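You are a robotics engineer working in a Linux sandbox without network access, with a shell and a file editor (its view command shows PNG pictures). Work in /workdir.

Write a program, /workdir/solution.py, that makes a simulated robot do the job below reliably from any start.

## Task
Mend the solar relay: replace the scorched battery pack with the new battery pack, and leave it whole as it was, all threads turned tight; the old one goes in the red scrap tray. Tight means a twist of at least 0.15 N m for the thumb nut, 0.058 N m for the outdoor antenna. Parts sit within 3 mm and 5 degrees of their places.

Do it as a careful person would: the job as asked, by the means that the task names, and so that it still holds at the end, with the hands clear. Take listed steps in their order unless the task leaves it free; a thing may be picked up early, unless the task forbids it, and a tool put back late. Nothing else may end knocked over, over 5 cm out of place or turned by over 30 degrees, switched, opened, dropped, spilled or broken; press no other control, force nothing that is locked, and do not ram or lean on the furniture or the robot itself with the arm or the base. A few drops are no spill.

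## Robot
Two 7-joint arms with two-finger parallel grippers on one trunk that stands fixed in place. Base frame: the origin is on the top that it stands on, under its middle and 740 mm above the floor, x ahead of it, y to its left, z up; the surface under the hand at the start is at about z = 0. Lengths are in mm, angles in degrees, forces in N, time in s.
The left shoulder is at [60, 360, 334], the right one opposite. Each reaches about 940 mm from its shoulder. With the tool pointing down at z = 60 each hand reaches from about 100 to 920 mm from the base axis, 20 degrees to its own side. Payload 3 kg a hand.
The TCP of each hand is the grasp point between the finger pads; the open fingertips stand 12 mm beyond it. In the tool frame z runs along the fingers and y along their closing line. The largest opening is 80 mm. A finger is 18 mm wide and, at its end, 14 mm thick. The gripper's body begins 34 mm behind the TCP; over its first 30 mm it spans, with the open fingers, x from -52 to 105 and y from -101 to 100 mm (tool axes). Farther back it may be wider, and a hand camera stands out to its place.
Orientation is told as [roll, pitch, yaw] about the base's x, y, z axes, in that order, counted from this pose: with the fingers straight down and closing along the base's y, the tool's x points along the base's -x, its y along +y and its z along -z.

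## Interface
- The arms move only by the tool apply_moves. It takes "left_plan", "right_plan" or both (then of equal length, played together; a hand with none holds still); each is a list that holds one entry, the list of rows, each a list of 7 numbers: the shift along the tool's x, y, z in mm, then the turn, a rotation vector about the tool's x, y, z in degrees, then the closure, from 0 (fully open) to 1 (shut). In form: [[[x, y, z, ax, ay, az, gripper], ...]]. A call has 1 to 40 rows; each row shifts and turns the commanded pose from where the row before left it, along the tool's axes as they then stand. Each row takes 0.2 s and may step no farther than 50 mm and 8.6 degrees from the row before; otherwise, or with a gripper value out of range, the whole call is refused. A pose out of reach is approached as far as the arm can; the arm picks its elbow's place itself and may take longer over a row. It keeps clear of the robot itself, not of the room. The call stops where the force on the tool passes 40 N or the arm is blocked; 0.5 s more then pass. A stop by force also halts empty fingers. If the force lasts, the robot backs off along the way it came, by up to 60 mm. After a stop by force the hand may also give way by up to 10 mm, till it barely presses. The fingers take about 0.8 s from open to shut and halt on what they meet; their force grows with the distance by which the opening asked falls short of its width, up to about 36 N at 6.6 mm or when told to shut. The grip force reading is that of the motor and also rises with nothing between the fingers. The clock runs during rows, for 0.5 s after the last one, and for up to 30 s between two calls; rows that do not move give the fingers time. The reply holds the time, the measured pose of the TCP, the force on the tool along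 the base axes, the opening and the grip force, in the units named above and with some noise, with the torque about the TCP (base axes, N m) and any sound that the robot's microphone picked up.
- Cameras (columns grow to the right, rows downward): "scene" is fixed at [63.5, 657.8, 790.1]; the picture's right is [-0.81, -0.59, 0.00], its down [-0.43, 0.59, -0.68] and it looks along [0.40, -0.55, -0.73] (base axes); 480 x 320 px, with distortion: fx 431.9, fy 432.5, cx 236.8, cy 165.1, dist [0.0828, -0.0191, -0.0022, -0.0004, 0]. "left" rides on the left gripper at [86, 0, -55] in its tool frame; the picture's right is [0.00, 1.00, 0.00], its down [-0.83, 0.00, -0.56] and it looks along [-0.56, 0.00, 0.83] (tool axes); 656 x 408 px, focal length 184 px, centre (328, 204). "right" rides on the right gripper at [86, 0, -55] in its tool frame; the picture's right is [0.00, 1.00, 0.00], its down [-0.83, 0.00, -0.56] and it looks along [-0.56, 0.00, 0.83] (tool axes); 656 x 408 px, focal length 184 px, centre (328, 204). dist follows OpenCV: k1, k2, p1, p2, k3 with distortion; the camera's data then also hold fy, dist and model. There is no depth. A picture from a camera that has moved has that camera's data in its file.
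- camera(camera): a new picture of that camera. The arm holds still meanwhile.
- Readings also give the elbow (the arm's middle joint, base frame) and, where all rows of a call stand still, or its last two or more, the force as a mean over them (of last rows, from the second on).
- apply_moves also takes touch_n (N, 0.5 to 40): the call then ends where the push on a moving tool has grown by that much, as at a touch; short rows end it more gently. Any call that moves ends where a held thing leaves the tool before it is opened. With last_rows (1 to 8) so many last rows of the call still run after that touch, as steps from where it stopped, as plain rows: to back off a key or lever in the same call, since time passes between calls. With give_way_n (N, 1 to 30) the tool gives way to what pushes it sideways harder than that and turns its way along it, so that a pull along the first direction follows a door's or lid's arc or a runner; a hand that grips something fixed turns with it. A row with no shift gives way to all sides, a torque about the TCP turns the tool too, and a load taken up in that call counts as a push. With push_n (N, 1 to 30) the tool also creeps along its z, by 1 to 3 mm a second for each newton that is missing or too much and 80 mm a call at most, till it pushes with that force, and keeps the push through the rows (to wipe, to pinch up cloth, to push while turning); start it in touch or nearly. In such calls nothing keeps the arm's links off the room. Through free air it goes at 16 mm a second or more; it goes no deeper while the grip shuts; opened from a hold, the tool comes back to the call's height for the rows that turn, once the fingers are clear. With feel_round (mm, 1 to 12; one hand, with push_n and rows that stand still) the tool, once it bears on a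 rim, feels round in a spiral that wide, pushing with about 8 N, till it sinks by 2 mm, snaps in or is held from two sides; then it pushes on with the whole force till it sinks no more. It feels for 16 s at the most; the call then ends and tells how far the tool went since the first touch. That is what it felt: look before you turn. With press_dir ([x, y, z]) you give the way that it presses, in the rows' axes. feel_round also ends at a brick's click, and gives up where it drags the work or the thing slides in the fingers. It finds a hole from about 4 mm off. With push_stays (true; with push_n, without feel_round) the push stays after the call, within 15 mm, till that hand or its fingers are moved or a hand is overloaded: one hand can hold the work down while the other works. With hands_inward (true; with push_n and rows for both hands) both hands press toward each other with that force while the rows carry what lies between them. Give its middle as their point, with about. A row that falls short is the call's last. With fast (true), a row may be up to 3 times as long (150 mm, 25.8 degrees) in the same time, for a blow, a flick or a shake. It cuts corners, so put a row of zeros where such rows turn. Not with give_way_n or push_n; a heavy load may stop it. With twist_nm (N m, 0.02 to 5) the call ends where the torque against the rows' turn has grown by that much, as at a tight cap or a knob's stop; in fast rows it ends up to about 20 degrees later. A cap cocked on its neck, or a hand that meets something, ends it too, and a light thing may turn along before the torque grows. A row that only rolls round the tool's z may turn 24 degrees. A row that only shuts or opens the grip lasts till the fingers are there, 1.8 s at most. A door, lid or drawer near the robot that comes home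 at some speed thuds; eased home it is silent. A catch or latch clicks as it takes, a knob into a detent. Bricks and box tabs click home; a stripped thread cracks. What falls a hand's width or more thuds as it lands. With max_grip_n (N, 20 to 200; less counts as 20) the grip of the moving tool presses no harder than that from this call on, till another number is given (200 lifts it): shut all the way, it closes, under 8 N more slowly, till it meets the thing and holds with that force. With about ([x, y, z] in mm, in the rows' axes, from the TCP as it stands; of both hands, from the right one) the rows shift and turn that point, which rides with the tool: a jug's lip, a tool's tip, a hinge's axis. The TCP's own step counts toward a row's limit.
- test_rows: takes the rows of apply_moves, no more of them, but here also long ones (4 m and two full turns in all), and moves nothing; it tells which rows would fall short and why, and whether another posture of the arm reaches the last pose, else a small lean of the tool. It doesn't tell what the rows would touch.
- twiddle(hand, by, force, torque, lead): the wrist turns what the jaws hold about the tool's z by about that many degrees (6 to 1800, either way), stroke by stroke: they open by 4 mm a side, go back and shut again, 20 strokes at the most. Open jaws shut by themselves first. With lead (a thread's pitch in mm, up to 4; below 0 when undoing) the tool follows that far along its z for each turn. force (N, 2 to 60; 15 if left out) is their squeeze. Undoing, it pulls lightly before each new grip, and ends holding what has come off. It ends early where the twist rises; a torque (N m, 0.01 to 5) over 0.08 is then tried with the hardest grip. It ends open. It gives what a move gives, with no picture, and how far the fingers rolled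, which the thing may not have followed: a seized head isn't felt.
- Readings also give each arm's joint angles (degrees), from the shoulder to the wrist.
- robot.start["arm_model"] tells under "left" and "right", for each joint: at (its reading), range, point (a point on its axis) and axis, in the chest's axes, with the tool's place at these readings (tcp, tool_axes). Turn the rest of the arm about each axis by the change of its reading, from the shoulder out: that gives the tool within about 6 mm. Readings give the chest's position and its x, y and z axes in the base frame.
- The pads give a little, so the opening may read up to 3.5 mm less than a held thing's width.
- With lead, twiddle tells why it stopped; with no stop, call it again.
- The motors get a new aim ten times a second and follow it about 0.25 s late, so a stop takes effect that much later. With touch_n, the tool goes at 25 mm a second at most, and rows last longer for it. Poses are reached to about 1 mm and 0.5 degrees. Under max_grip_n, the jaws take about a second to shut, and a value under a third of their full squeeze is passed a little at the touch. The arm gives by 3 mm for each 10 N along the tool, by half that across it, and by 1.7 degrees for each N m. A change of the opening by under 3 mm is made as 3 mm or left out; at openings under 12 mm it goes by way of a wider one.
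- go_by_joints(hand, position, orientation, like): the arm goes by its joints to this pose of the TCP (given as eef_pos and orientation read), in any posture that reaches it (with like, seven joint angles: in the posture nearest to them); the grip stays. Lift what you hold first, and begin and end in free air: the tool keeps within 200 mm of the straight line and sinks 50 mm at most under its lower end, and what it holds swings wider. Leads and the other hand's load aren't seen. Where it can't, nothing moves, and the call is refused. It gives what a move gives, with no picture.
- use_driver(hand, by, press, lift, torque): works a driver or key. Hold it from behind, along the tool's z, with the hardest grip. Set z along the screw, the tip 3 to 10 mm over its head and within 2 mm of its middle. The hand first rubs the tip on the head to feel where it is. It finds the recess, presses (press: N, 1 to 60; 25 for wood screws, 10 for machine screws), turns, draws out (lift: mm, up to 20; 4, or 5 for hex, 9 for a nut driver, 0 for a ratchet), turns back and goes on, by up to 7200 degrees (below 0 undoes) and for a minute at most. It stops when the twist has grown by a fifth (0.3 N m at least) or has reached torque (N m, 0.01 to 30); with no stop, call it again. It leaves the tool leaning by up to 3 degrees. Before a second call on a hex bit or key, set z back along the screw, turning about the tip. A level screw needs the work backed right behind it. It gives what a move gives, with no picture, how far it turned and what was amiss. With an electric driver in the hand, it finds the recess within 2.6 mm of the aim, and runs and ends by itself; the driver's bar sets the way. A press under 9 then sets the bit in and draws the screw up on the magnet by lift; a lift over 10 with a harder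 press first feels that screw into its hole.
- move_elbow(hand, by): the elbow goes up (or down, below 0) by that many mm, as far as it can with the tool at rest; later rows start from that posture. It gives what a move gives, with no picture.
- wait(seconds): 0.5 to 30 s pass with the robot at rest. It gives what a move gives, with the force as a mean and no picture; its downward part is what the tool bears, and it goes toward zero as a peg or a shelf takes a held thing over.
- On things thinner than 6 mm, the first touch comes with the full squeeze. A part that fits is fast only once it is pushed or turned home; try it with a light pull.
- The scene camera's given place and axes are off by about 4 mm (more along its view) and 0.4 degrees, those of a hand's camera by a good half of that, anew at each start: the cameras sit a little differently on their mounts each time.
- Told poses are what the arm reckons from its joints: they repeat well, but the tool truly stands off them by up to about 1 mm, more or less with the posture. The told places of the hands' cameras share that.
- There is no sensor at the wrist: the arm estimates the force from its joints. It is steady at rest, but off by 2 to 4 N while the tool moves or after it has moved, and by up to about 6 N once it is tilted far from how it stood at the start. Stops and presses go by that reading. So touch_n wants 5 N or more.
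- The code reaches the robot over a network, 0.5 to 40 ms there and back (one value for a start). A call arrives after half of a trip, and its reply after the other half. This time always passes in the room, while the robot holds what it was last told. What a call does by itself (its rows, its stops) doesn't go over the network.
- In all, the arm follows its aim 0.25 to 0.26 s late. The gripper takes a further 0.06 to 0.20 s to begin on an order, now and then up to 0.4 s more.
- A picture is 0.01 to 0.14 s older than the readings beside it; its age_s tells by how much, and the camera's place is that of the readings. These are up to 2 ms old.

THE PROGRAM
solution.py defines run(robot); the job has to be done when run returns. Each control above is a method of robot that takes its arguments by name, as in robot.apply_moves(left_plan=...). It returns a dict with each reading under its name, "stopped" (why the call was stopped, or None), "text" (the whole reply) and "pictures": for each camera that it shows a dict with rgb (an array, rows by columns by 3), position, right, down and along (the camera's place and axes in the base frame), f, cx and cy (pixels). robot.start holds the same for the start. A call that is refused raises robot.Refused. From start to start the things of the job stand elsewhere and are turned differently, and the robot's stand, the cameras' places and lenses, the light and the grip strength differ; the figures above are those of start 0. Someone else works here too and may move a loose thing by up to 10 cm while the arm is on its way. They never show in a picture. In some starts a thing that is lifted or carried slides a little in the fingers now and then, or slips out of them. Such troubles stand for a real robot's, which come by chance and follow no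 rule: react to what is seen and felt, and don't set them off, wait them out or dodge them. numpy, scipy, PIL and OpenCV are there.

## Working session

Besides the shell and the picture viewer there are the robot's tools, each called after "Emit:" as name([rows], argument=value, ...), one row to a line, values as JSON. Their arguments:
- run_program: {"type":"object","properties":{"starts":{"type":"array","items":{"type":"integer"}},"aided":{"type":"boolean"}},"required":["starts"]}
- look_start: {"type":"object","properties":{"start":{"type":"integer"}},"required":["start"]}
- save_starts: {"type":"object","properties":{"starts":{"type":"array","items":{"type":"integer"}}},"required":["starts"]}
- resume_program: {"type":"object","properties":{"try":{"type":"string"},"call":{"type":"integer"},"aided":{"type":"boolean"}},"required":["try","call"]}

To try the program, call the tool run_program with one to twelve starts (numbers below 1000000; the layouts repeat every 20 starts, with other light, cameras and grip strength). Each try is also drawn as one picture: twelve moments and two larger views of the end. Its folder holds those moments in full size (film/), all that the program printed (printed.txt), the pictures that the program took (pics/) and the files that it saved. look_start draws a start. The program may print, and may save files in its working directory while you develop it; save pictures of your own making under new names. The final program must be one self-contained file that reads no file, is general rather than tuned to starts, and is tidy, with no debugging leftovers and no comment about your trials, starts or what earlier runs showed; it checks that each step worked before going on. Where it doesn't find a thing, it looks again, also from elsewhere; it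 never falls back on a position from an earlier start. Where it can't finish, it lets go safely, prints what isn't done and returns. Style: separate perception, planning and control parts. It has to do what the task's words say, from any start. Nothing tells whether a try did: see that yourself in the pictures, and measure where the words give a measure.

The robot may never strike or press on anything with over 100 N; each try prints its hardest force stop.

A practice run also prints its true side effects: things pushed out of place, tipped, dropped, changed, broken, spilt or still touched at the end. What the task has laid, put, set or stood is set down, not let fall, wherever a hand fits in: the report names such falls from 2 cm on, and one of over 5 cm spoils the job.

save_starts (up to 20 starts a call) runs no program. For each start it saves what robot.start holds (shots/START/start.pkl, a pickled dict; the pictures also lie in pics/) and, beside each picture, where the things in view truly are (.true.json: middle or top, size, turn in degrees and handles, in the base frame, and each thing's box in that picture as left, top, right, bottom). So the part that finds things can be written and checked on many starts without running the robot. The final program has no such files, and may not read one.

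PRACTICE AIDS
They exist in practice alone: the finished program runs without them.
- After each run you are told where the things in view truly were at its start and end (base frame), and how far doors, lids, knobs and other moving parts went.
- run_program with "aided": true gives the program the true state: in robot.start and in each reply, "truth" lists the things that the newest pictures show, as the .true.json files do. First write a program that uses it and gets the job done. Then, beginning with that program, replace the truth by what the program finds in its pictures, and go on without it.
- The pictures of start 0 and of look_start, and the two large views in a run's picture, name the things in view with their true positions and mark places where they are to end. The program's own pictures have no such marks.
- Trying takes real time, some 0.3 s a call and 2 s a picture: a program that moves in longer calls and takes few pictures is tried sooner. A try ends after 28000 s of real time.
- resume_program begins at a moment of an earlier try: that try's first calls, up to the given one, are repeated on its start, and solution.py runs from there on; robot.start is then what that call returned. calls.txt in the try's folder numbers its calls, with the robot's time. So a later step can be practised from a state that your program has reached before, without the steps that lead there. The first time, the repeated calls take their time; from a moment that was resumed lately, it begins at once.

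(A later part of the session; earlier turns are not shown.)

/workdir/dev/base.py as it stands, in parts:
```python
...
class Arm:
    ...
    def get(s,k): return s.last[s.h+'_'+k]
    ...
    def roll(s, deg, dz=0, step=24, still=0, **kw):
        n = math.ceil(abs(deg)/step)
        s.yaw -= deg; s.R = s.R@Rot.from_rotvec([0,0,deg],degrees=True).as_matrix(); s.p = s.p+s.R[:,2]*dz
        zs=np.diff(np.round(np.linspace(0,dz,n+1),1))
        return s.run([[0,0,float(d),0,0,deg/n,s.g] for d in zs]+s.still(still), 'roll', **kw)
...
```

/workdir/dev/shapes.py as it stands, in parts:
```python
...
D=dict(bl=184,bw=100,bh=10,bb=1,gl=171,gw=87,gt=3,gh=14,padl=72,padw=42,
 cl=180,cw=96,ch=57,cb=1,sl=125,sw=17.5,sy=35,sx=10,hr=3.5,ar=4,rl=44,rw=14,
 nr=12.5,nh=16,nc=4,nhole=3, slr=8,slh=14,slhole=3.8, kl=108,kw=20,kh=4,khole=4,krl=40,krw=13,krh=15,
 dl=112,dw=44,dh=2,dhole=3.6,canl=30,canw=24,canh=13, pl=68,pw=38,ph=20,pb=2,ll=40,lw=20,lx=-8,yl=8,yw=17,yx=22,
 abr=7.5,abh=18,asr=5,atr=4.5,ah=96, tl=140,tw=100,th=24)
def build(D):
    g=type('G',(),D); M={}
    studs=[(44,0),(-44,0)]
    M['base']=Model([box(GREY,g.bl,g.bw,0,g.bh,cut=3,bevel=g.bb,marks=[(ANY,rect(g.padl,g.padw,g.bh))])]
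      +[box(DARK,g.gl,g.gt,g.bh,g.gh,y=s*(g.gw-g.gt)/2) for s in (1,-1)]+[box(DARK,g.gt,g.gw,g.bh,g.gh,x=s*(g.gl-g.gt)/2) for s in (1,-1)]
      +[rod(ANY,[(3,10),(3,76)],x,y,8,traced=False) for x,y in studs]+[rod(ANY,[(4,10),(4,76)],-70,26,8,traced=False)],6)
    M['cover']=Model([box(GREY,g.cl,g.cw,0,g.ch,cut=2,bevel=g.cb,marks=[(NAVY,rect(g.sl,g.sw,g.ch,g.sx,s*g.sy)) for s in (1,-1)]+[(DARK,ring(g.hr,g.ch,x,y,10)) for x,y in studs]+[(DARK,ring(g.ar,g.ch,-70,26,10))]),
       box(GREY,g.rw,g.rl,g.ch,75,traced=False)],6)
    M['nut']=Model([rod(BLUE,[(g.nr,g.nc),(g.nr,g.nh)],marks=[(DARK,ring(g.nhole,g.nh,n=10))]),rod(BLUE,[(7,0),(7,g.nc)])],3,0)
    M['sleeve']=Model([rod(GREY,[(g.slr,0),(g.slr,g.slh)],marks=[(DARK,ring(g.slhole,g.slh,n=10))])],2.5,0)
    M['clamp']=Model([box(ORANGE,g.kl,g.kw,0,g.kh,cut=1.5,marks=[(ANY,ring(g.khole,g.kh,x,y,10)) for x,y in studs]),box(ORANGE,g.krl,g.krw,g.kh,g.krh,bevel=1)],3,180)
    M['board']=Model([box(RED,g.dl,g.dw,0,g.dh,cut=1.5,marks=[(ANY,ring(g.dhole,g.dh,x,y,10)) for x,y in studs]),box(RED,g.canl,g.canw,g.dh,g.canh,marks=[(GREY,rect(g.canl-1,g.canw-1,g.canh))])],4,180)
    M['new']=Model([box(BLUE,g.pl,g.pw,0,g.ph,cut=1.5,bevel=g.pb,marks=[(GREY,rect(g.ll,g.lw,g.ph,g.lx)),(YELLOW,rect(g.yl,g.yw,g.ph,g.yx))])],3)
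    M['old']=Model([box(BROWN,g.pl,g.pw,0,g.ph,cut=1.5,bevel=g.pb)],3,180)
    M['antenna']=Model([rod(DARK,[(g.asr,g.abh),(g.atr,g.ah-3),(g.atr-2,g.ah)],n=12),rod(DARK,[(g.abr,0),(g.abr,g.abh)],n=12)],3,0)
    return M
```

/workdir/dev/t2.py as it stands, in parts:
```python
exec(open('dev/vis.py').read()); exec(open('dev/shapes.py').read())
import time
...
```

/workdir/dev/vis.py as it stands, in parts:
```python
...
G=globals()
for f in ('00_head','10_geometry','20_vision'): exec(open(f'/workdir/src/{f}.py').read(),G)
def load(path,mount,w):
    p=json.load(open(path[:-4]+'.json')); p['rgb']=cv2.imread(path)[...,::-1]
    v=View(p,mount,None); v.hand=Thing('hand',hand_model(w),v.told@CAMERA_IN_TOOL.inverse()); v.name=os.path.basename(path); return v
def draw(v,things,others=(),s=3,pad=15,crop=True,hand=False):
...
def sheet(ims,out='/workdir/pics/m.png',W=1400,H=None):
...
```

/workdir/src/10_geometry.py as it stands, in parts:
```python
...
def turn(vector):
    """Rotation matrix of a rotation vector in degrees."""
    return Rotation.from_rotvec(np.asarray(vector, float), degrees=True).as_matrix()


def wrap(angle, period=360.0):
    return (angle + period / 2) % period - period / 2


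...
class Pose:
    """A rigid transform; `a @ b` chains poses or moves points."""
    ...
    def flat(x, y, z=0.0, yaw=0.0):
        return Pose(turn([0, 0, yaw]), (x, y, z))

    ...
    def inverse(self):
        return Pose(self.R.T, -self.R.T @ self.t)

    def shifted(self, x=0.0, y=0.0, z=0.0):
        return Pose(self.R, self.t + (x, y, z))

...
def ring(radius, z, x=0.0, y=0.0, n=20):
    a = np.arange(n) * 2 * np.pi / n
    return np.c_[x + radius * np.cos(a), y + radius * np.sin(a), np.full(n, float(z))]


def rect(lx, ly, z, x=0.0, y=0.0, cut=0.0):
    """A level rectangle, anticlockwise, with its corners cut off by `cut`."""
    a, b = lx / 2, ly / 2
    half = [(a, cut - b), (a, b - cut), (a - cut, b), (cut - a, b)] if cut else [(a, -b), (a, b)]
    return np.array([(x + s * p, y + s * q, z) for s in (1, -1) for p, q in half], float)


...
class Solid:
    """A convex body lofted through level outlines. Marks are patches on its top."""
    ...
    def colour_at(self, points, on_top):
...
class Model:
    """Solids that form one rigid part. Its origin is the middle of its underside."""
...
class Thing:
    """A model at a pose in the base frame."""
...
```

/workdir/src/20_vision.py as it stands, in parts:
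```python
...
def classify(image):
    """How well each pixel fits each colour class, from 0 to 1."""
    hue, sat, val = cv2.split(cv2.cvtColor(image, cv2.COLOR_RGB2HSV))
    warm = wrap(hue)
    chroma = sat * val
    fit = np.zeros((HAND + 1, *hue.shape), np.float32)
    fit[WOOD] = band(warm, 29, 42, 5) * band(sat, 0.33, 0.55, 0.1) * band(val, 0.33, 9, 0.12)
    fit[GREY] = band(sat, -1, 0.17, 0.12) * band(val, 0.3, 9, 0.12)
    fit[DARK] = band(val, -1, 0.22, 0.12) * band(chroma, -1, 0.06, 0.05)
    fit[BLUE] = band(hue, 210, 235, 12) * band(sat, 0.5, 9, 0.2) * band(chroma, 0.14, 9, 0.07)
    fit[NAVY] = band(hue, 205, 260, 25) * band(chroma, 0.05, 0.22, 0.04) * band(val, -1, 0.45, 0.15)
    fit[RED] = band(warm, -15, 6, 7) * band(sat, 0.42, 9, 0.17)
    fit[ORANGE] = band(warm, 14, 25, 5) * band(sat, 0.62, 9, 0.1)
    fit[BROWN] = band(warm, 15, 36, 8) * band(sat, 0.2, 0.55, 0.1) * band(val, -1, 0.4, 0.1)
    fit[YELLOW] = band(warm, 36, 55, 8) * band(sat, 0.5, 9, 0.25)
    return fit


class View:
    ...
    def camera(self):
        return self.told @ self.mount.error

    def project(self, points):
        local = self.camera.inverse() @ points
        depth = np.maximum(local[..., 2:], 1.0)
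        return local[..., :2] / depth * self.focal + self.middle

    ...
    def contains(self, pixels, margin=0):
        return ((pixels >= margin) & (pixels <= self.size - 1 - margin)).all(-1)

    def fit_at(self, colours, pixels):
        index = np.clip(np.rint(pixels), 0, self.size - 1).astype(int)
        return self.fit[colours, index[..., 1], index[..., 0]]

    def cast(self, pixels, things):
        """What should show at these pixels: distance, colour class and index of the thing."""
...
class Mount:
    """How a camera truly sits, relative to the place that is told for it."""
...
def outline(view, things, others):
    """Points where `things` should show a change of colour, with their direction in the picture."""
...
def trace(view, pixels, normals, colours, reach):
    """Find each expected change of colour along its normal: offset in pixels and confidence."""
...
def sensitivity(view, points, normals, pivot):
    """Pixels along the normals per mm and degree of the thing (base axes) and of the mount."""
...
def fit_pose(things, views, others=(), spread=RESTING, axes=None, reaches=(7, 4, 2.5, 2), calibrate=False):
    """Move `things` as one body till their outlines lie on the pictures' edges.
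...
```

View /workdir/pics/m.png

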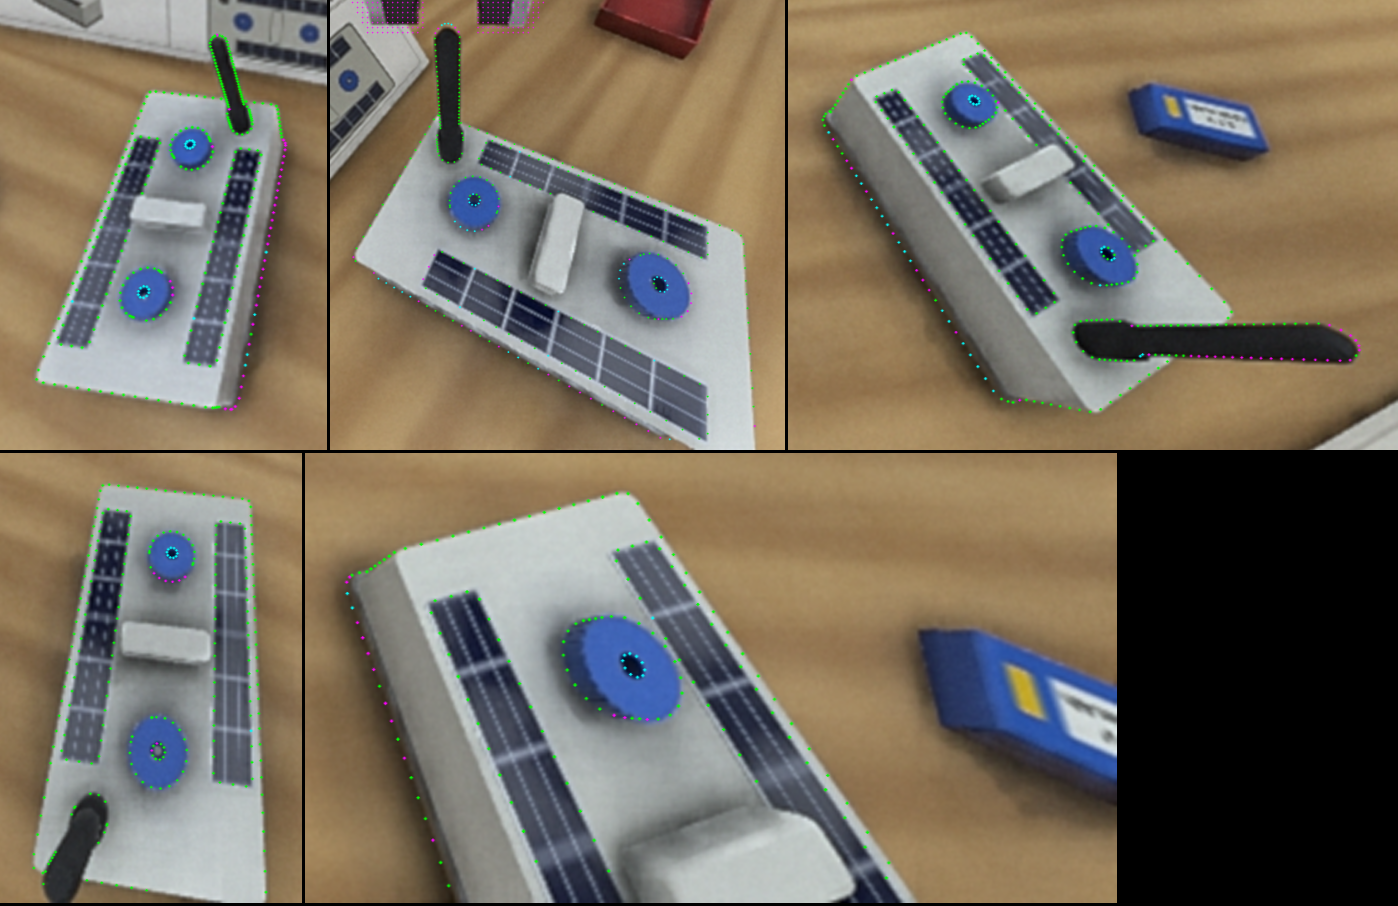

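```bash
cd /workdir && python3 - <<'EOF'
s=open('dev/shapes.py').read()
s=s.replace("box(GREY,g.bl,g.bw,0,g.bh,cut=3","box(GREY,g.bl,g.bw,g.b0,g.bh,cut=3").replace("D=dict(","D=dict(b0=2,kb=1,canb=.5,")
s=s.replace("box(ORANGE,g.krl,g.krw,g.kh,g.krh,bevel=1)","box(ORANGE,g.krl,g.krw,g.kh,g.krh,bevel=g.kb)")
open('dev/shapes.py','w').write(s)
EOF
cat > dev/refine.py <<'EOF'
from scipy.spatial import cKDTree
def refine(data,D,build,fixed=(),iters=3,cal=True,verbose=True):
    """data: list of (view, [(model name, Pose)], [other (name,Pose)], spread). Each entry has its own pose."""
    keys=[k for k in D if k not in fixed]
    for it in range(iters):
        M=build(D); dM={}
        for k in keys:
            E=dict(D); E[k]+=1e-4; N=build(E)
            dM[k]={n:(N[n].points-M[n].points)/1e-4 if N[n].points.shape==M[n].points.shape else 0*M[n].points for n in M}
        H=np.zeros((len(keys),)*2); b=np.zeros(len(keys)); allr=[]
        for e in data:
            v,grp,oth,spread=e[:4]
            T=[Thing(n,M[n],p) for n,p in grp]; O=[Thing(n,M[n],p) for n,p in oth]
            f=fit_pose(T,[v],O,spread,reaches=(3,2,2)); 
            if f.count<8: continue
            T=[t.at(f.move@t.pose) for t in T]
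            pts,pix,nr,col=outline(v,T,O); off,conf=trace(v,pix,nr,col,2.5)
            J=sensitivity(v,pts,nr,T[0].centre)
            tree=cKDTree(np.vstack([t.pose@t.model.points for t in T])); idx=tree.query(pts)[1]
            S=np.stack([(np.vstack([dM[k][t.name]@t.pose.R.T for t in T])[idx]*J[:,:3]).sum(1) for k in keys],1)
            w=conf/(1+(off/1.0)**2)**2/(0.3**2*max(1,len(off)/30))
            A=J[:,:6]; Hpp=A.T*w@A+np.diag(1/np.square(spread)); Hps=A.T*w@S
            K=np.linalg.solve(Hpp,Hps)
            H+=S.T*w@S-Hps.T@K
            shift=np.r_[T[0].centre-(grp[0][1]@T[0].model.centre),Rotation.from_matrix(f.move.R).as_rotvec(degrees=True)]
            b+=S.T@(w*off)-K.T@(A.T@(w*off)-shift/np.square(spread))
            allr.append(off[conf>.25])
        C=np.linalg.inv(H+np.eye(len(keys))/1.0**2); d=C@b
        for k,x in zip(keys,d): D[k]+=x
        print('median |r|',np.median(np.abs(np.concatenate(allr))))
    print(', '.join(f'{k}={D[k]:.1f}({s:.1f})' for k,s in zip(keys,np.sqrt(np.diag(C))) if s<.8))
    return D
EOF
cat > dev/t3.py <<'EOF'
exec(open('dev/vis.py').read()); exec(open('dev/shapes.py').read()); exec(open('dev/refine.py').read())
np.set_printoptions(precision=2,suppress=True)
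M=build(D); m=Mount(); m.error=Pose(turn([-0.14,-0.34,-0.32]),[-2.25,0.45,1.61])
F=Pose.flat
R=F(374,85,0,-165)
def stack(R,names):
    P=dict(base=[F(0,0,0)],old=[F(0,0,10)],clamp=[F(0,0,30)],sleeve=[F(44,0,34),F(-44,0,34)],board=[F(0,0,48)],cover=[F(0,0,10)],nut=[F(44,0,67),F(-44,0,67)],antenna=[F(-70,26,67)])
    return [(n,R@p) for n in names.split() for p in P[n]]
data=[]
def add(run,i,w,grp,oth=()):
    data.append([load(glob.glob(f'runs/{run}*/pics/{i:03d}_right.png')[0],m,w),grp,list(oth),RESTING])
R0=F(373,83,0,-167)
for run,i,w in (('010',3,80),('010',7,19),('009',20,80),('009',23,80),('009',25,80)): add(run,i,w,stack(R0,'cover base nut antenna'))
add('010',163,30,stack(R,'cover base')); add('015',429,30,[('cover',F(195,170,0,-90))]); add('011',182,54,[('cover',F(195,170,0,-90))])
for i,w in ((182,54),(188,54),(195,45)):
    add('011',i,w,stack(R,'base'),stack(R,'old clamp sleeve board')); add('011',i,w,stack(R,'board'),stack(R,'base old clamp sleeve'))
for run,i,w in (('012',239,15),('012',250,13),('012',265,54),('013',292,54),('015',329,13),('015',363,15)): add(run,i,w,stack(R,'base'),stack(R,'old clamp') if i<260 else [])
add('012',239,15,stack(R,'clamp'),stack(R,'base old')); add('012',250,13,stack(R,'clamp'),stack(R,'base old')); add('012',265,54,stack(R,'old'),stack(R,'base'))
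for run,i in (('011',209),('012',226),('013',292),('015',363)): add(run,i,30,[('board',F(319,-81,0,-169))])
for run,i in (('011',195),('012',239),('013',292),('013',300),('015',329)): add(run,i,30,[('new',F(346,286,0,-117))])
for run,i in (('011',182),('011',188),('011',209)): add(run,i,30,[('nut',F(240,-58))],[('nut',F(199,-59))])
for run,i in (('012',250),('012',265),('013',292),('015',329)): add(run,i,30,[('sleeve',F(400,-70))]); add(run,i,30,[('antenna',F(539,-130))])
add('015',322,28,[('clamp',F(319,-150,0,-165))])
for e in data:
    T=[Thing(n,M[n],p) for n,p in e[1]]; O=[Thing(n,M[n],p) for n,p in e[2]]
    f=fit_pose(T,[e[0]],O); dz=f.move
    mv=F(*(f.pose.t-T[0].pose.t)[:2]); fl=F(*f.pose.t[:2],T[0].pose.t[2],f.pose.yaw)@T[0].pose.inverse()
    e[1]=[(n,fl@p) for n,p in e[1]]
refine(data,D,build,fixed=('ch','bh','nh','slh','ph'),iters=4)
M=build(D); ims=[]
for v,g,o,s in data:
    T=[Thing(n,M[n],p) for n,p in g]; O=[Thing(n,M[n],p) for n,p in o]
    f=fit_pose(T,[v],O); print(v.name[:3],g[0][0],f.pose.t,round(f.pose.yaw,1),'e%.2f a%.2f n%d'%(f.edges,f.area,f.count))
    ims.append(draw(v,[t.at(f.move@t.pose) for t in T],O,s=4,pad=6))
sheet([ims[i] for i in (8,11,13,14,15,17,20,21,22,23,25,27,29,30,33,34,35,36,37,39,43)],H=270)
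EOF
python3 dev/t3.py
```

```text
median |r| 0.19667422771453857
median |r| 0.1345595419406891
median |r| 0.13338712602853775
median |r| 0.13310272991657257
b0=5.9(0.5), bl=183.0(0.1), bw=99.1(0.2), bb=0.7(0.2), gt=3.3(0.0), gh=13.2(0.1), padl=72.1(0.3), padw=41.6(0.2), cl=179.3(0.2), cw=95.3(0.2), cb=0.0(0.1), sl=124.6(0.2), sw=17.3(0.1), sy=35.0(0.1), sx=10.0(0.1), hr=3.3(0.2), ar=3.9(0.2), nr=12.7(0.0), nc=5.0(0.3), nhole=3.0(0.1), slr=8.0(0.0), slhole=4.1(0.1), kl=105.9(0.5), kw=19.7(0.1), kh=5.3(0.5), khole=3.3(0.2), dl=111.6(0.2), dw=43.7(0.1), dh=1.4(0.1), dhole=3.7(0.1), canl=30.7(0.1), canw=24.9(0.1), canh=11.8(0.1), pl=67.6(0.2), pw=37.8(0.1), pb=1.8(0.1), ll=39.9(0.2), lw=20.0(0.1), lx=-6.6(0.2), yl=7.8(0.2), yw=16.6(0.2), yx=23.0(0.2), abr=7.1(0.1), abh=20.7(0.4), asr=5.3(0.1), atr=4.8(0.1), ah=94.7(0.3)
003 cover [372.9   84.25   9.92] -166.7 e0.85 a0.91 n345
007 cover [373.2   83.8    9.16] -166.7 e0.88 a0.93 n313
020 cover [373.49  84.25  10.15] -166.8 e0.88 a0.95 n350
023 cover [373.36  84.08   9.74] -166.8 e0.92 a0.96 n262
025 cover [373.16  83.93  10.15] -166.8 e0.87 a0.93 n152
163 cover [374.48  85.48   9.38] -164.7 e0.82 a0.95 n217
429 cover [195.7  171.16  -0.89] -89.8 e0.92 a0.96 n209
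182 cover [196.73 170.42  -0.44] -89.6 e0.86 a0.86 n150
182 base [374.96  85.79   0.2 ] -164.5 e0.92 a0.91 n231
182 board [374.47  85.31  47.76] -164.4 e0.88 a0.77 n137
188 base [374.71  86.31   0.12] -164.6 e0.72 a0.94 n183
188 board [374.21  85.9   47.51] -164.3 e0.83 a0.79 n110
195 base [374.07  85.87   0.44] -164.7 e0.93 a0.95 n174
195 board [373.57  85.54  48.06] -164.8 e0.83 a0.92 n119
239 base [374.19  86.21   1.16] -164.9 e0.96 a0.97 n202
250 base [374.02  85.66   0.35] -164.9 e0.95 a0.95 n183
265 base [373.64  85.71   0.09] -164.9 e0.77 a0.95 n202
292 base [373.95  85.04   0.59] -164.9 e0.80 a0.95 n296
329 base [373.84  85.28   0.77] -164.9 e0.84 a0.86 n255
363 base [374.08  84.48   0.69] -165.2 e0.82 a0.93 n211
239 clamp [373.31  85.71  30.73] -164.9 e0.81 a0.92 n88
250 clamp [372.9   85.2   29.87] -164.9 e0.57 a0.89 n56
265 old [375.29  86.24   8.24] -165.0 e0.86 a0.82 n64
209 board [319.24 -80.79  -0.24] -169.3 e0.99 a0.92 n148
226 board [320.44 -78.4    0.1 ] -165.1 e1.00 a0.91 n126
292 board [321.41 -82.04  -0.5 ] -170.9 e0.97 a0.86 n89
363 board [320.53 -77.87  -0.4 ] -165.1 e0.98 a0.91 n132
195 new [346.51 286.11  -0.25] -116.8 e0.82 a0.80 n142
239 new [346.49 286.99   0.14] -116.8 e0.83 a0.81 n142
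292 new [346.72 286.28  -0.02] -116.9 e0.88 a0.82 n142
300 new [346.52 286.16   0.22] -116.7 e0.98 a0.84 n142
329 new [346.69 286.68   0.26] -116.9 e0.88 a0.82 n142
182 nut [243.   -56.09  -0.03] 36.5 e0.79 a0.68 n38
188 nut [242.84 -56.22  -0.22] 3.7 e0.66 a0.68 n38
209 nut [241.05 -57.6    0.53] 26.9 e0.84 a0.84 n31
250 sleeve [399.62 -68.17   0.08] -0.7 e0.81 a0.79 n42
250 antenna [ 540.07 -129.43    0.18] 41.1 e0.82 a0.93 n28
265 sleeve [399.34 -68.25  -0.02] -1.2 e0.81 a0.78 n42
265 antenna [ 540.53 -129.96   -0.01] -16.9 e1.00 a0.91 n14
292 sleeve [399.55 -68.35   0.03] -22.0 e0.83 a0.76 n42
292 antenna [ 539.29 -129.17    0.04] 34.6 e0.94 a0.88 n69
329 sleeve [399.39 -68.09   0.07] -3.4 e0.81 a0.79 n42
329 antenna [ 539.14 -129.06   -0.02] -18.0 e0.97 a0.87 n64
322 clamp [ 319.26 -149.22   -0.35] -165.1 e0.69 a0.99 n107
```

View /workdir/pics/m.png

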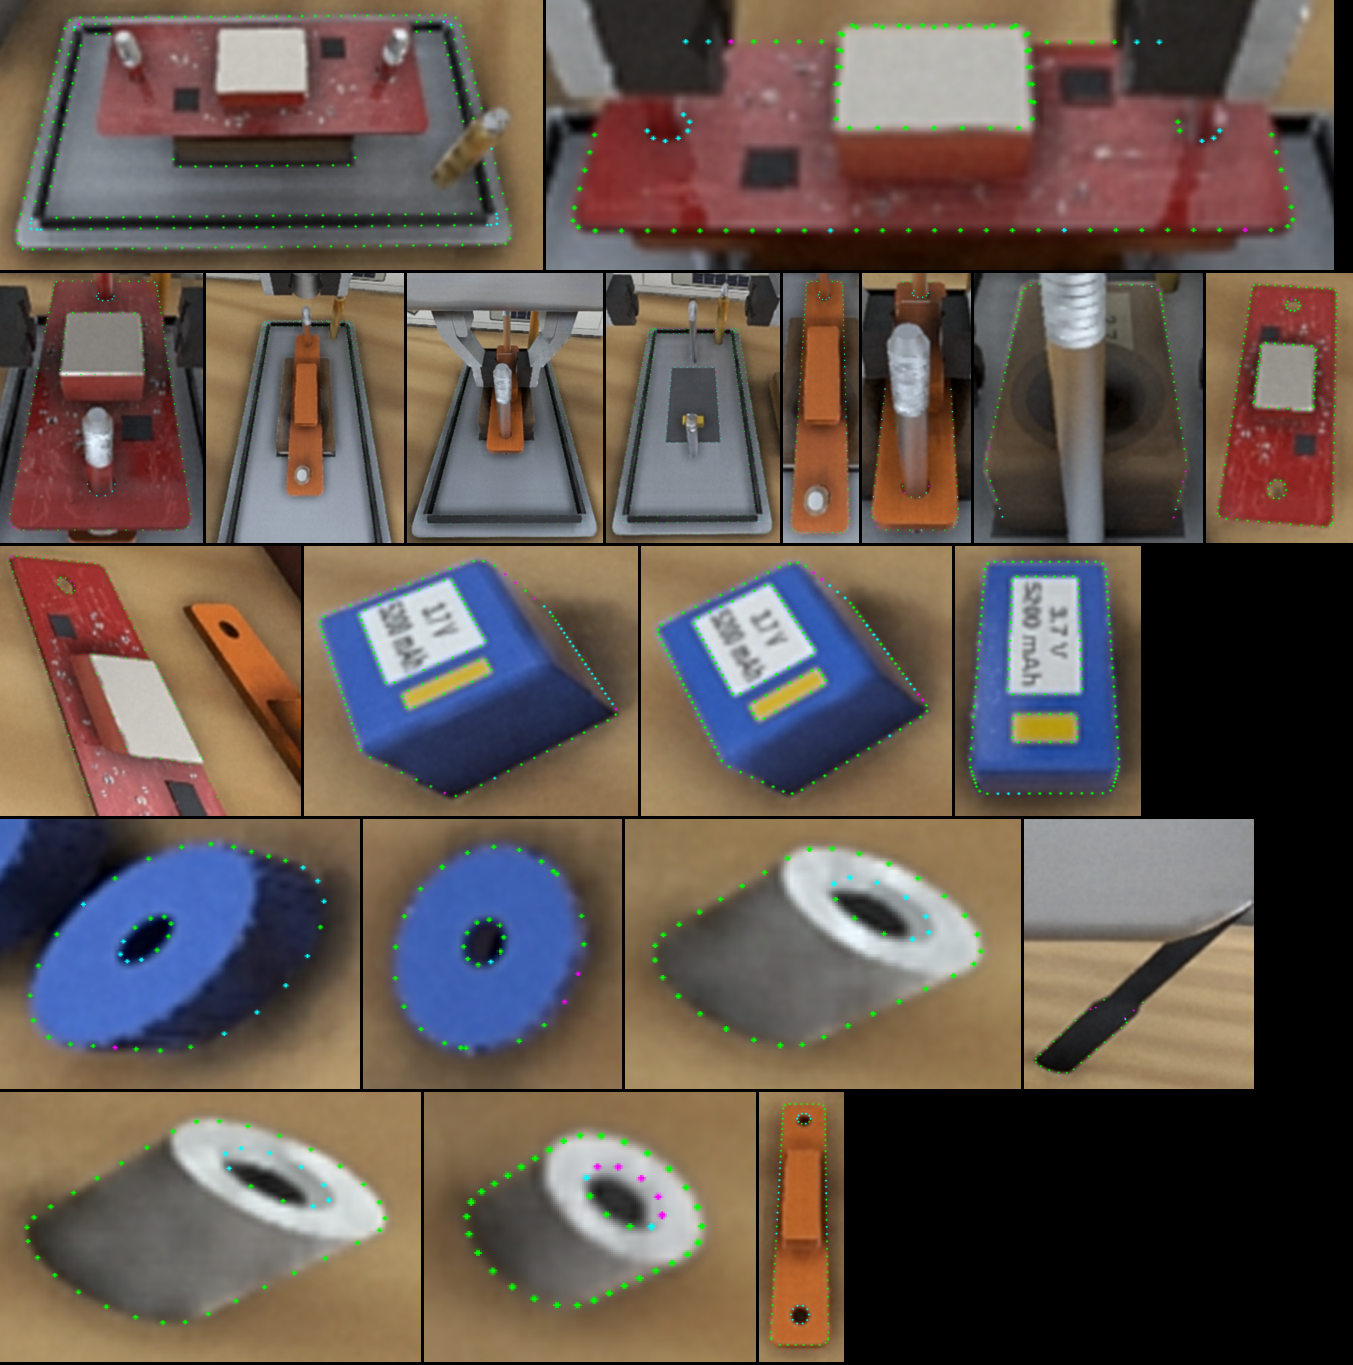

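```bash
cd /workdir && cat > src/15_models.py <<'EOF'
STUDS = ((44, 0), (-44, 0))
POST = (-70, 26)
STUD_TOP = 76

BASE = Model(
    [box(GREY, 183, 99.1, 5, 10, cut=3, bevel=0.7, marks=[(ANY, rect(72, 41.6, 10))])]
    + [box(DARK, 164, 3.3, 10, 13.2, y=side * 41.85) for side in (1, -1)]
    + [box(DARK, 3.3, 80, 10, 13.2, x=side * 83.85) for side in (1, -1)]
    + [rod(ANY, [(3, 10), (3, STUD_TOP)], x, y, 8, traced=False) for x, y in STUDS]
    + [rod(ANY, [(4, 10), (4, STUD_TOP)], *POST, 8, traced=False)], 6)
COVER = Model(
    [box(GREY, 179.3, 95.3, 0, 57, cut=2,
         marks=[(NAVY, rect(124.6, 17.3, 57, 10, side * 35)) for side in (1, -1)]
         + [(DARK, ring(3.3, 57, x, y, 10)) for x, y in STUDS] + [(DARK, ring(3.9, 57, *POST, 10))]),
     box(GREY, 14, 44, 57, 75, traced=False)], 6)
NUT = Model([rod(BLUE, [(12.7, 5), (12.7, 16)], marks=[(DARK, ring(3, 16, n=10))]),
             rod(BLUE, [(7, 0), (7, 5)])], 3, period=0)
ANTENNA = Model([rod(DARK, [(5.3, 20), (4.8, 92), (2.8, 95)], n=12),
                 rod(DARK, [(7.1, 0), (7.1, 20)], n=12)], 3, period=0)
SLEEVE = Model([rod(GREY, [(8, 0), (8, 14)], marks=[(DARK, ring(4, 14, n=10))])], 2.5, period=0)
CLAMP = Model([box(ORANGE, 107, 19.7, 0, 4, cut=1.5, marks=[(ANY, ring(3.4, 4, x, y, 10)) for x, y in STUDS]),
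               box(ORANGE, 40, 13, 4, 15, bevel=1)], 3, period=180)
BOARD = Model([box(RED, 111.6, 43.7, 0, 1.5, cut=1.5, marks=[(ANY, ring(3.7, 1.5, x, y, 10)) for x, y in STUDS]),
               box(RED, 30.7, 24.9, 1.5, 12, marks=[(GREY, rect(29.7, 23.9, 12))])], 4, period=180)
NEW_PACK = Model([box(BLUE, 67.6, 37.8, 0, 20, cut=1.5, bevel=1.8,
                      marks=[(GREY, rect(39.9, 20, 20, -6.6)), (YELLOW, rect(7.8, 16.6, 20, 23))])], 3)
OLD_PACK = Model([box(BROWN, 67.6, 37.8, 0, 20, cut=1.5, bevel=1.8)], 3, period=180)
TRAY_FLOOR = 4
TRAY = Model([box(RED, 140, 100, 0, TRAY_FLOOR)]
             + [box(RED, 140, 5, TRAY_FLOOR, 24, y=side * 47.5) for side in (1, -1)]
             + [box(RED, 5, 90, TRAY_FLOOR, 24, x=side * 67.5) for side in (1, -1)], 6, period=180)
LEAFLET = Model([Solid(GREY, rect(420, 170, 0, y=-11), rect(420, 2, 265, y=39))], 14)


EOF
cat > src/22_search.py <<'EOF'
def resting(model, R):
    """The pose in which a model, turned by R, lies on the table with its middle over the origin."""
    corners = model.corners @ R.T
    middle = R @ model.centre
    return Pose(R, (-middle[0], -middle[1], -corners[:, 2].min()))


def probes(things):
    """Sample points for a quick test of a pose: places, normals, colour classes and weights.

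    Points with a negative weight lie just outside the outline, where the main colour has to end.
    """
    random = np.random.default_rng(0)
    points, normals, colours = [], [], []
    solids = [(thing.pose, solid) for thing in things for solid in thing.model.solids]
    areas = [[np.linalg.norm(np.cross(f, np.roll(f, -1, 0)).sum(0)) for f in s.faces] for _, s in solids]
    density = 1500 / sum(map(sum, areas))
    for (pose, solid), sizes in zip(solids, areas):
        for index, (face, normal) in enumerate(zip(solid.faces, solid.normals @ pose.R.T)):
            if normal[2] > -0.3:
                n = random.poisson(sizes[index] * density * (0.4 + max(0, normal[2])))
                local = random.dirichlet(np.full(len(face), 1.5 / len(face)), n) @ face
                local += 0.1 * (face.mean(0) - local)
                points.append(pose @ local)
                normals.append(np.tile(normal, (n, 1)))
                colours.append(solid.colour_at(local, np.full(n, index == 1)))
    points, normals, colours = np.vstack(points), np.vstack(normals), np.concatenate(colours)
    bare = colours < ANY
    for pose, solid in solids:
        bare &= ((pose.inverse() @ (points + 2 * normals)) @ solid.normals.T > solid.offsets).any(1)
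    chosen, weights = [], []
    for colour in np.unique(colours[bare]):
        own = random.permutation(np.flatnonzero(bare & (colours == colour)))
        chosen += list(own[:24])
        weights += [len(own) ** 0.3 / len(own[:24])] * len(own[:24])
    body = things[0].pose @ things[0].model.corners
    angles = np.arange(12) * np.pi / 6
    outward = np.c_[np.cos(angles), np.sin(angles), np.zeros(12)]
    planes = ConvexHull(body[:, :2]).equations
    slope = outward[:, :2] @ planes[:, :2].T
    reach = np.where(slope > 1e-6, -planes[:, 2] / np.maximum(slope, 1e-6), np.inf).min(1)
    foot = outward * (reach + 4 + 0.06 * things[0].model.radius)[:, None]
    return (np.vstack([points[chosen], foot, foot + (0, 0, body[:, 2].max())]),
            np.vstack([normals[chosen], outward, -outward]),
            np.r_[colours[chosen], np.full(24, things[0].model.colour)], np.r_[weights, np.full(24, -1.0)])


def usable_pixels(view, others, colour):
    """Mask of the pixels that show neither the hand nor a known thing that could be mistaken."""
    columns, rows = view.size // 4
    pixels = np.mgrid[:rows, :columns][::-1].reshape(2, -1).T * 4 + 1.5
    _, colours, owner = view.cast(pixels, others)
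    printed = [i for i, thing in enumerate(others) if thing.model is LEAFLET]
    hidden = (colours == HAND) | (colours == colour) | np.isin(owner, printed)
    mask = cv2.erode((~hidden).reshape(rows, columns).astype(np.uint8), np.ones((2, 2), np.uint8))
    return cv2.resize(mask, tuple(int(n) for n in view.size), interpolation=cv2.INTER_NEAREST) > 0


def look_up(view, layer, points):
    """Values of a per-pixel layer where these points show; 0 outside the picture."""
    pixels = view.project(points)
    index = np.clip(np.rint(pixels), 0, view.size - 1).astype(int)
    return layer[index[..., 1], index[..., 0]] * view.contains(pixels)


def quick_scores(probe, places, yaw, views, masks):
    """How well the sample points match the pictures at each place, for one yaw."""
    points, normals, colours, weights = probe
    R = turn([0, 0, yaw]).T
    points, normals = (places[:, None] + points @ R).astype(np.float32), normals @ R
    total, seen = np.zeros(len(places)), np.zeros(len(places))
    for view, mask in zip(views, masks):
        facing = ((view.camera.t - points) * normals).sum(-1) > 0
        valid = facing & look_up(view, mask, points)
        match = view.fit_at(colours, view.project(points)) * valid
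        inner, outer = np.maximum(weights, 0), np.maximum(-weights, 0)
        share = (valid @ inner) / np.maximum(facing @ inner, 1e-6)
        score = match @ inner / np.maximum(valid @ inner, 1e-6) - 0.6 * (match @ outer) / np.maximum(valid @ outer, 1)
        total += score * share ** 2
        seen += share ** 2
    return total / (seen + 0.3)


def search(things, views, others, region, turns=(np.eye(3),), floor=None, tries=5):
    """Look for `things`, one rigid body, anywhere in a region (x0, x1, y0, y1).

    turns: the ways it may lie. floor: gives the height of what it would lie on. Returns the best Fit or None.
    """
    model = things[0].model
    step = max(3.5, model.radius / 10)
    grid = np.mgrid[region[0]:region[1]:step, region[2]:region[3]:step].reshape(2, -1).T
    grid = np.c_[grid, floor(grid) if floor else np.zeros(len(grid))]
    masks = [usable_pixels(view, others, model.colour) for view in views]
    blurred = [cv2.blur(view.fit[model.colour] * mask, (5, 5)) for view, mask in zip(views, masks)]
    guesses = []
    for R in turns:
        lying = resting(model, R).shifted(z=things[0].pose.t[2] if len(things) > 1 else 0)
        body = [t.at(lying @ things[0].pose.inverse() @ t.pose) for t in things]
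        probe = probes(body)
        main = probe[0][(probe[2] == model.colour) & (probe[3] > 0)]
        spots = grid[:, None] + (main[:8] - main.mean(0)) * 0.3 + main.mean(0)
        hits = sum(look_up(view, layer, spots).mean(1) for view, layer in zip(views, blurred))
        chances = sum(look_up(view, mask, spots).mean(1) for view, mask in zip(views, masks))
        likely = np.argsort(-hits / (chances + 0.3))[:1200]
        places = grid[likely[(hits / (chances + 0.3))[likely] > 0.12]]
        if not len(places):
            continue
        period = model.period if R[2, 2] > 0.9 else 360
        yaws = np.arange(0, max(period, 1), 10)
        scores = np.array([quick_scores(probe, places, yaw, views, masks) for yaw in yaws])
        for _ in range(tries):
            i, j = np.unravel_index(scores.argmax(), scores.shape)
            close = places[j] + np.mgrid[-2:3, -2:3, :1].reshape(3, -1).T * step / 3
            fine = {yaw: quick_scores(probe, close, yaw, views, masks) for yaw in yaws[i] + np.arange(-6, 7, 3)}
            yaw = max(fine, key=lambda y: fine[y].max())
            place = Pose.flat(*close[fine[yaw].argmax()], yaw)
            guesses.append((fine[yaw].max(), [t.at(place @ t.pose) for t in body]))
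            near = np.linalg.norm(places - places[j], axis=1) < 0.6 * model.radius
            scores[np.ix_(np.abs(wrap(yaws - yaws[i], period or 360)) < 45, near)] = -1
    guesses.sort(key=lambda guess: -guess[0])
    fits = [fit_pose(body, views, others, LOOSELY_RESTING, reaches=(6, 4, 3, 2))
            for score, body in guesses[:tries + len(turns)] if score > 0.6 * guesses[0][0] > 0]
    return max(fits, key=lambda fit: fit.quality, default=None)


EOF
sed -i 's/^FREE = .*/LOOSELY_RESTING = (30, 30, 2, 1, 1, 30)\nFREE = (30, 30, 10, 8, 8, 30)/; s/band(chroma, 0.14, 9, 0.07)/band(chroma, 0.11, 9, 0.06)/' src/20_vision.py
sed -i "s/('00_head','10_geometry','20_vision')/('00_head','10_geometry','15_models','20_vision','22_search')/" dev/vis.py
cat > dev/t4.py <<'EOF'
exec(open('dev/vis.py').read())
import time,pickle
np.set_printoptions(precision=1,suppress=True)
F=Pose.flat
def closed(R): return [Thing('cover',COVER,R@F(0,0,10)),Thing('base',BASE,R)]+[Thing('nut',NUT,R@F(x,y,67)) for x,y in STUDS]+[Thing('a',ANTENNA,R@F(*POST,67))]
ims=[]
for s in (0,2,7,10,16,2047,31416,900010,5,13):
    vs=[load(f'shots/{s}/pics/000_{h}.png',Mount(),80) for h in ('left','right')]
    tr={}
    for c in ('scene','left','right'):
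        for t in json.load(open(f'shots/{s}/pics/000_{c}.true.json'))['things']:
            if 'centre' in t: tr[t['name']]=t
    oth=[]; out=str(s)
    for name,T,reg in (('leaflet',[Thing('l',LEAFLET,Pose())],(400,850,-450,450)),('relay base',closed(Pose()),(80,650,-400,450)),('new battery pack',[Thing('n',NEW_PACK,Pose())],(50,750,-500,600)),('red scrap tray',[Thing('t',TRAY,Pose())],(50,750,-500,600))):
        t0=time.time(); f=search(T,vs,oth,reg)
        if f is None: out+=f' | {name[:5]} none'; continue
        t=tr.get(name); e=(f.pose.t[:2]-t['centre'][:2],round(wrap(f.pose.yaw-t['yaw'],T[0].model.period),1)) if t else ('?','')
        out+=f' | {name[:5]} {e[0]} {e[1]} q{f.quality:.2f} {time.time()-t0:.1f}s'
        if f.quality>.25: oth+=[x.at(f.move@x.pose) for x in f.things]
    print(out)
    if s in (0,7,5,13): ims.append(draw(vs[1],oth,s=2,crop=False))
sheet(ims,H=420)
a=pickle.load(open('shots/7/start.pkl','rb')); print(a['arm_model']['left'].keys() if isinstance(a['arm_model']['left'],dict) else '', str(a['arm_model']['left'])[:500])
EOF
python3 dev/t4.py
```

```text
Traceback (most recent call last):
  File "/workdir/dev/t4.py", line 19, in <module>
    if f.quality>.25: oth+=[x.at(f.move@x.pose) for x in f.things]
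                                                         ^^^^^^^^
AttributeError: 'Fit' object has no attribute 'things'
```

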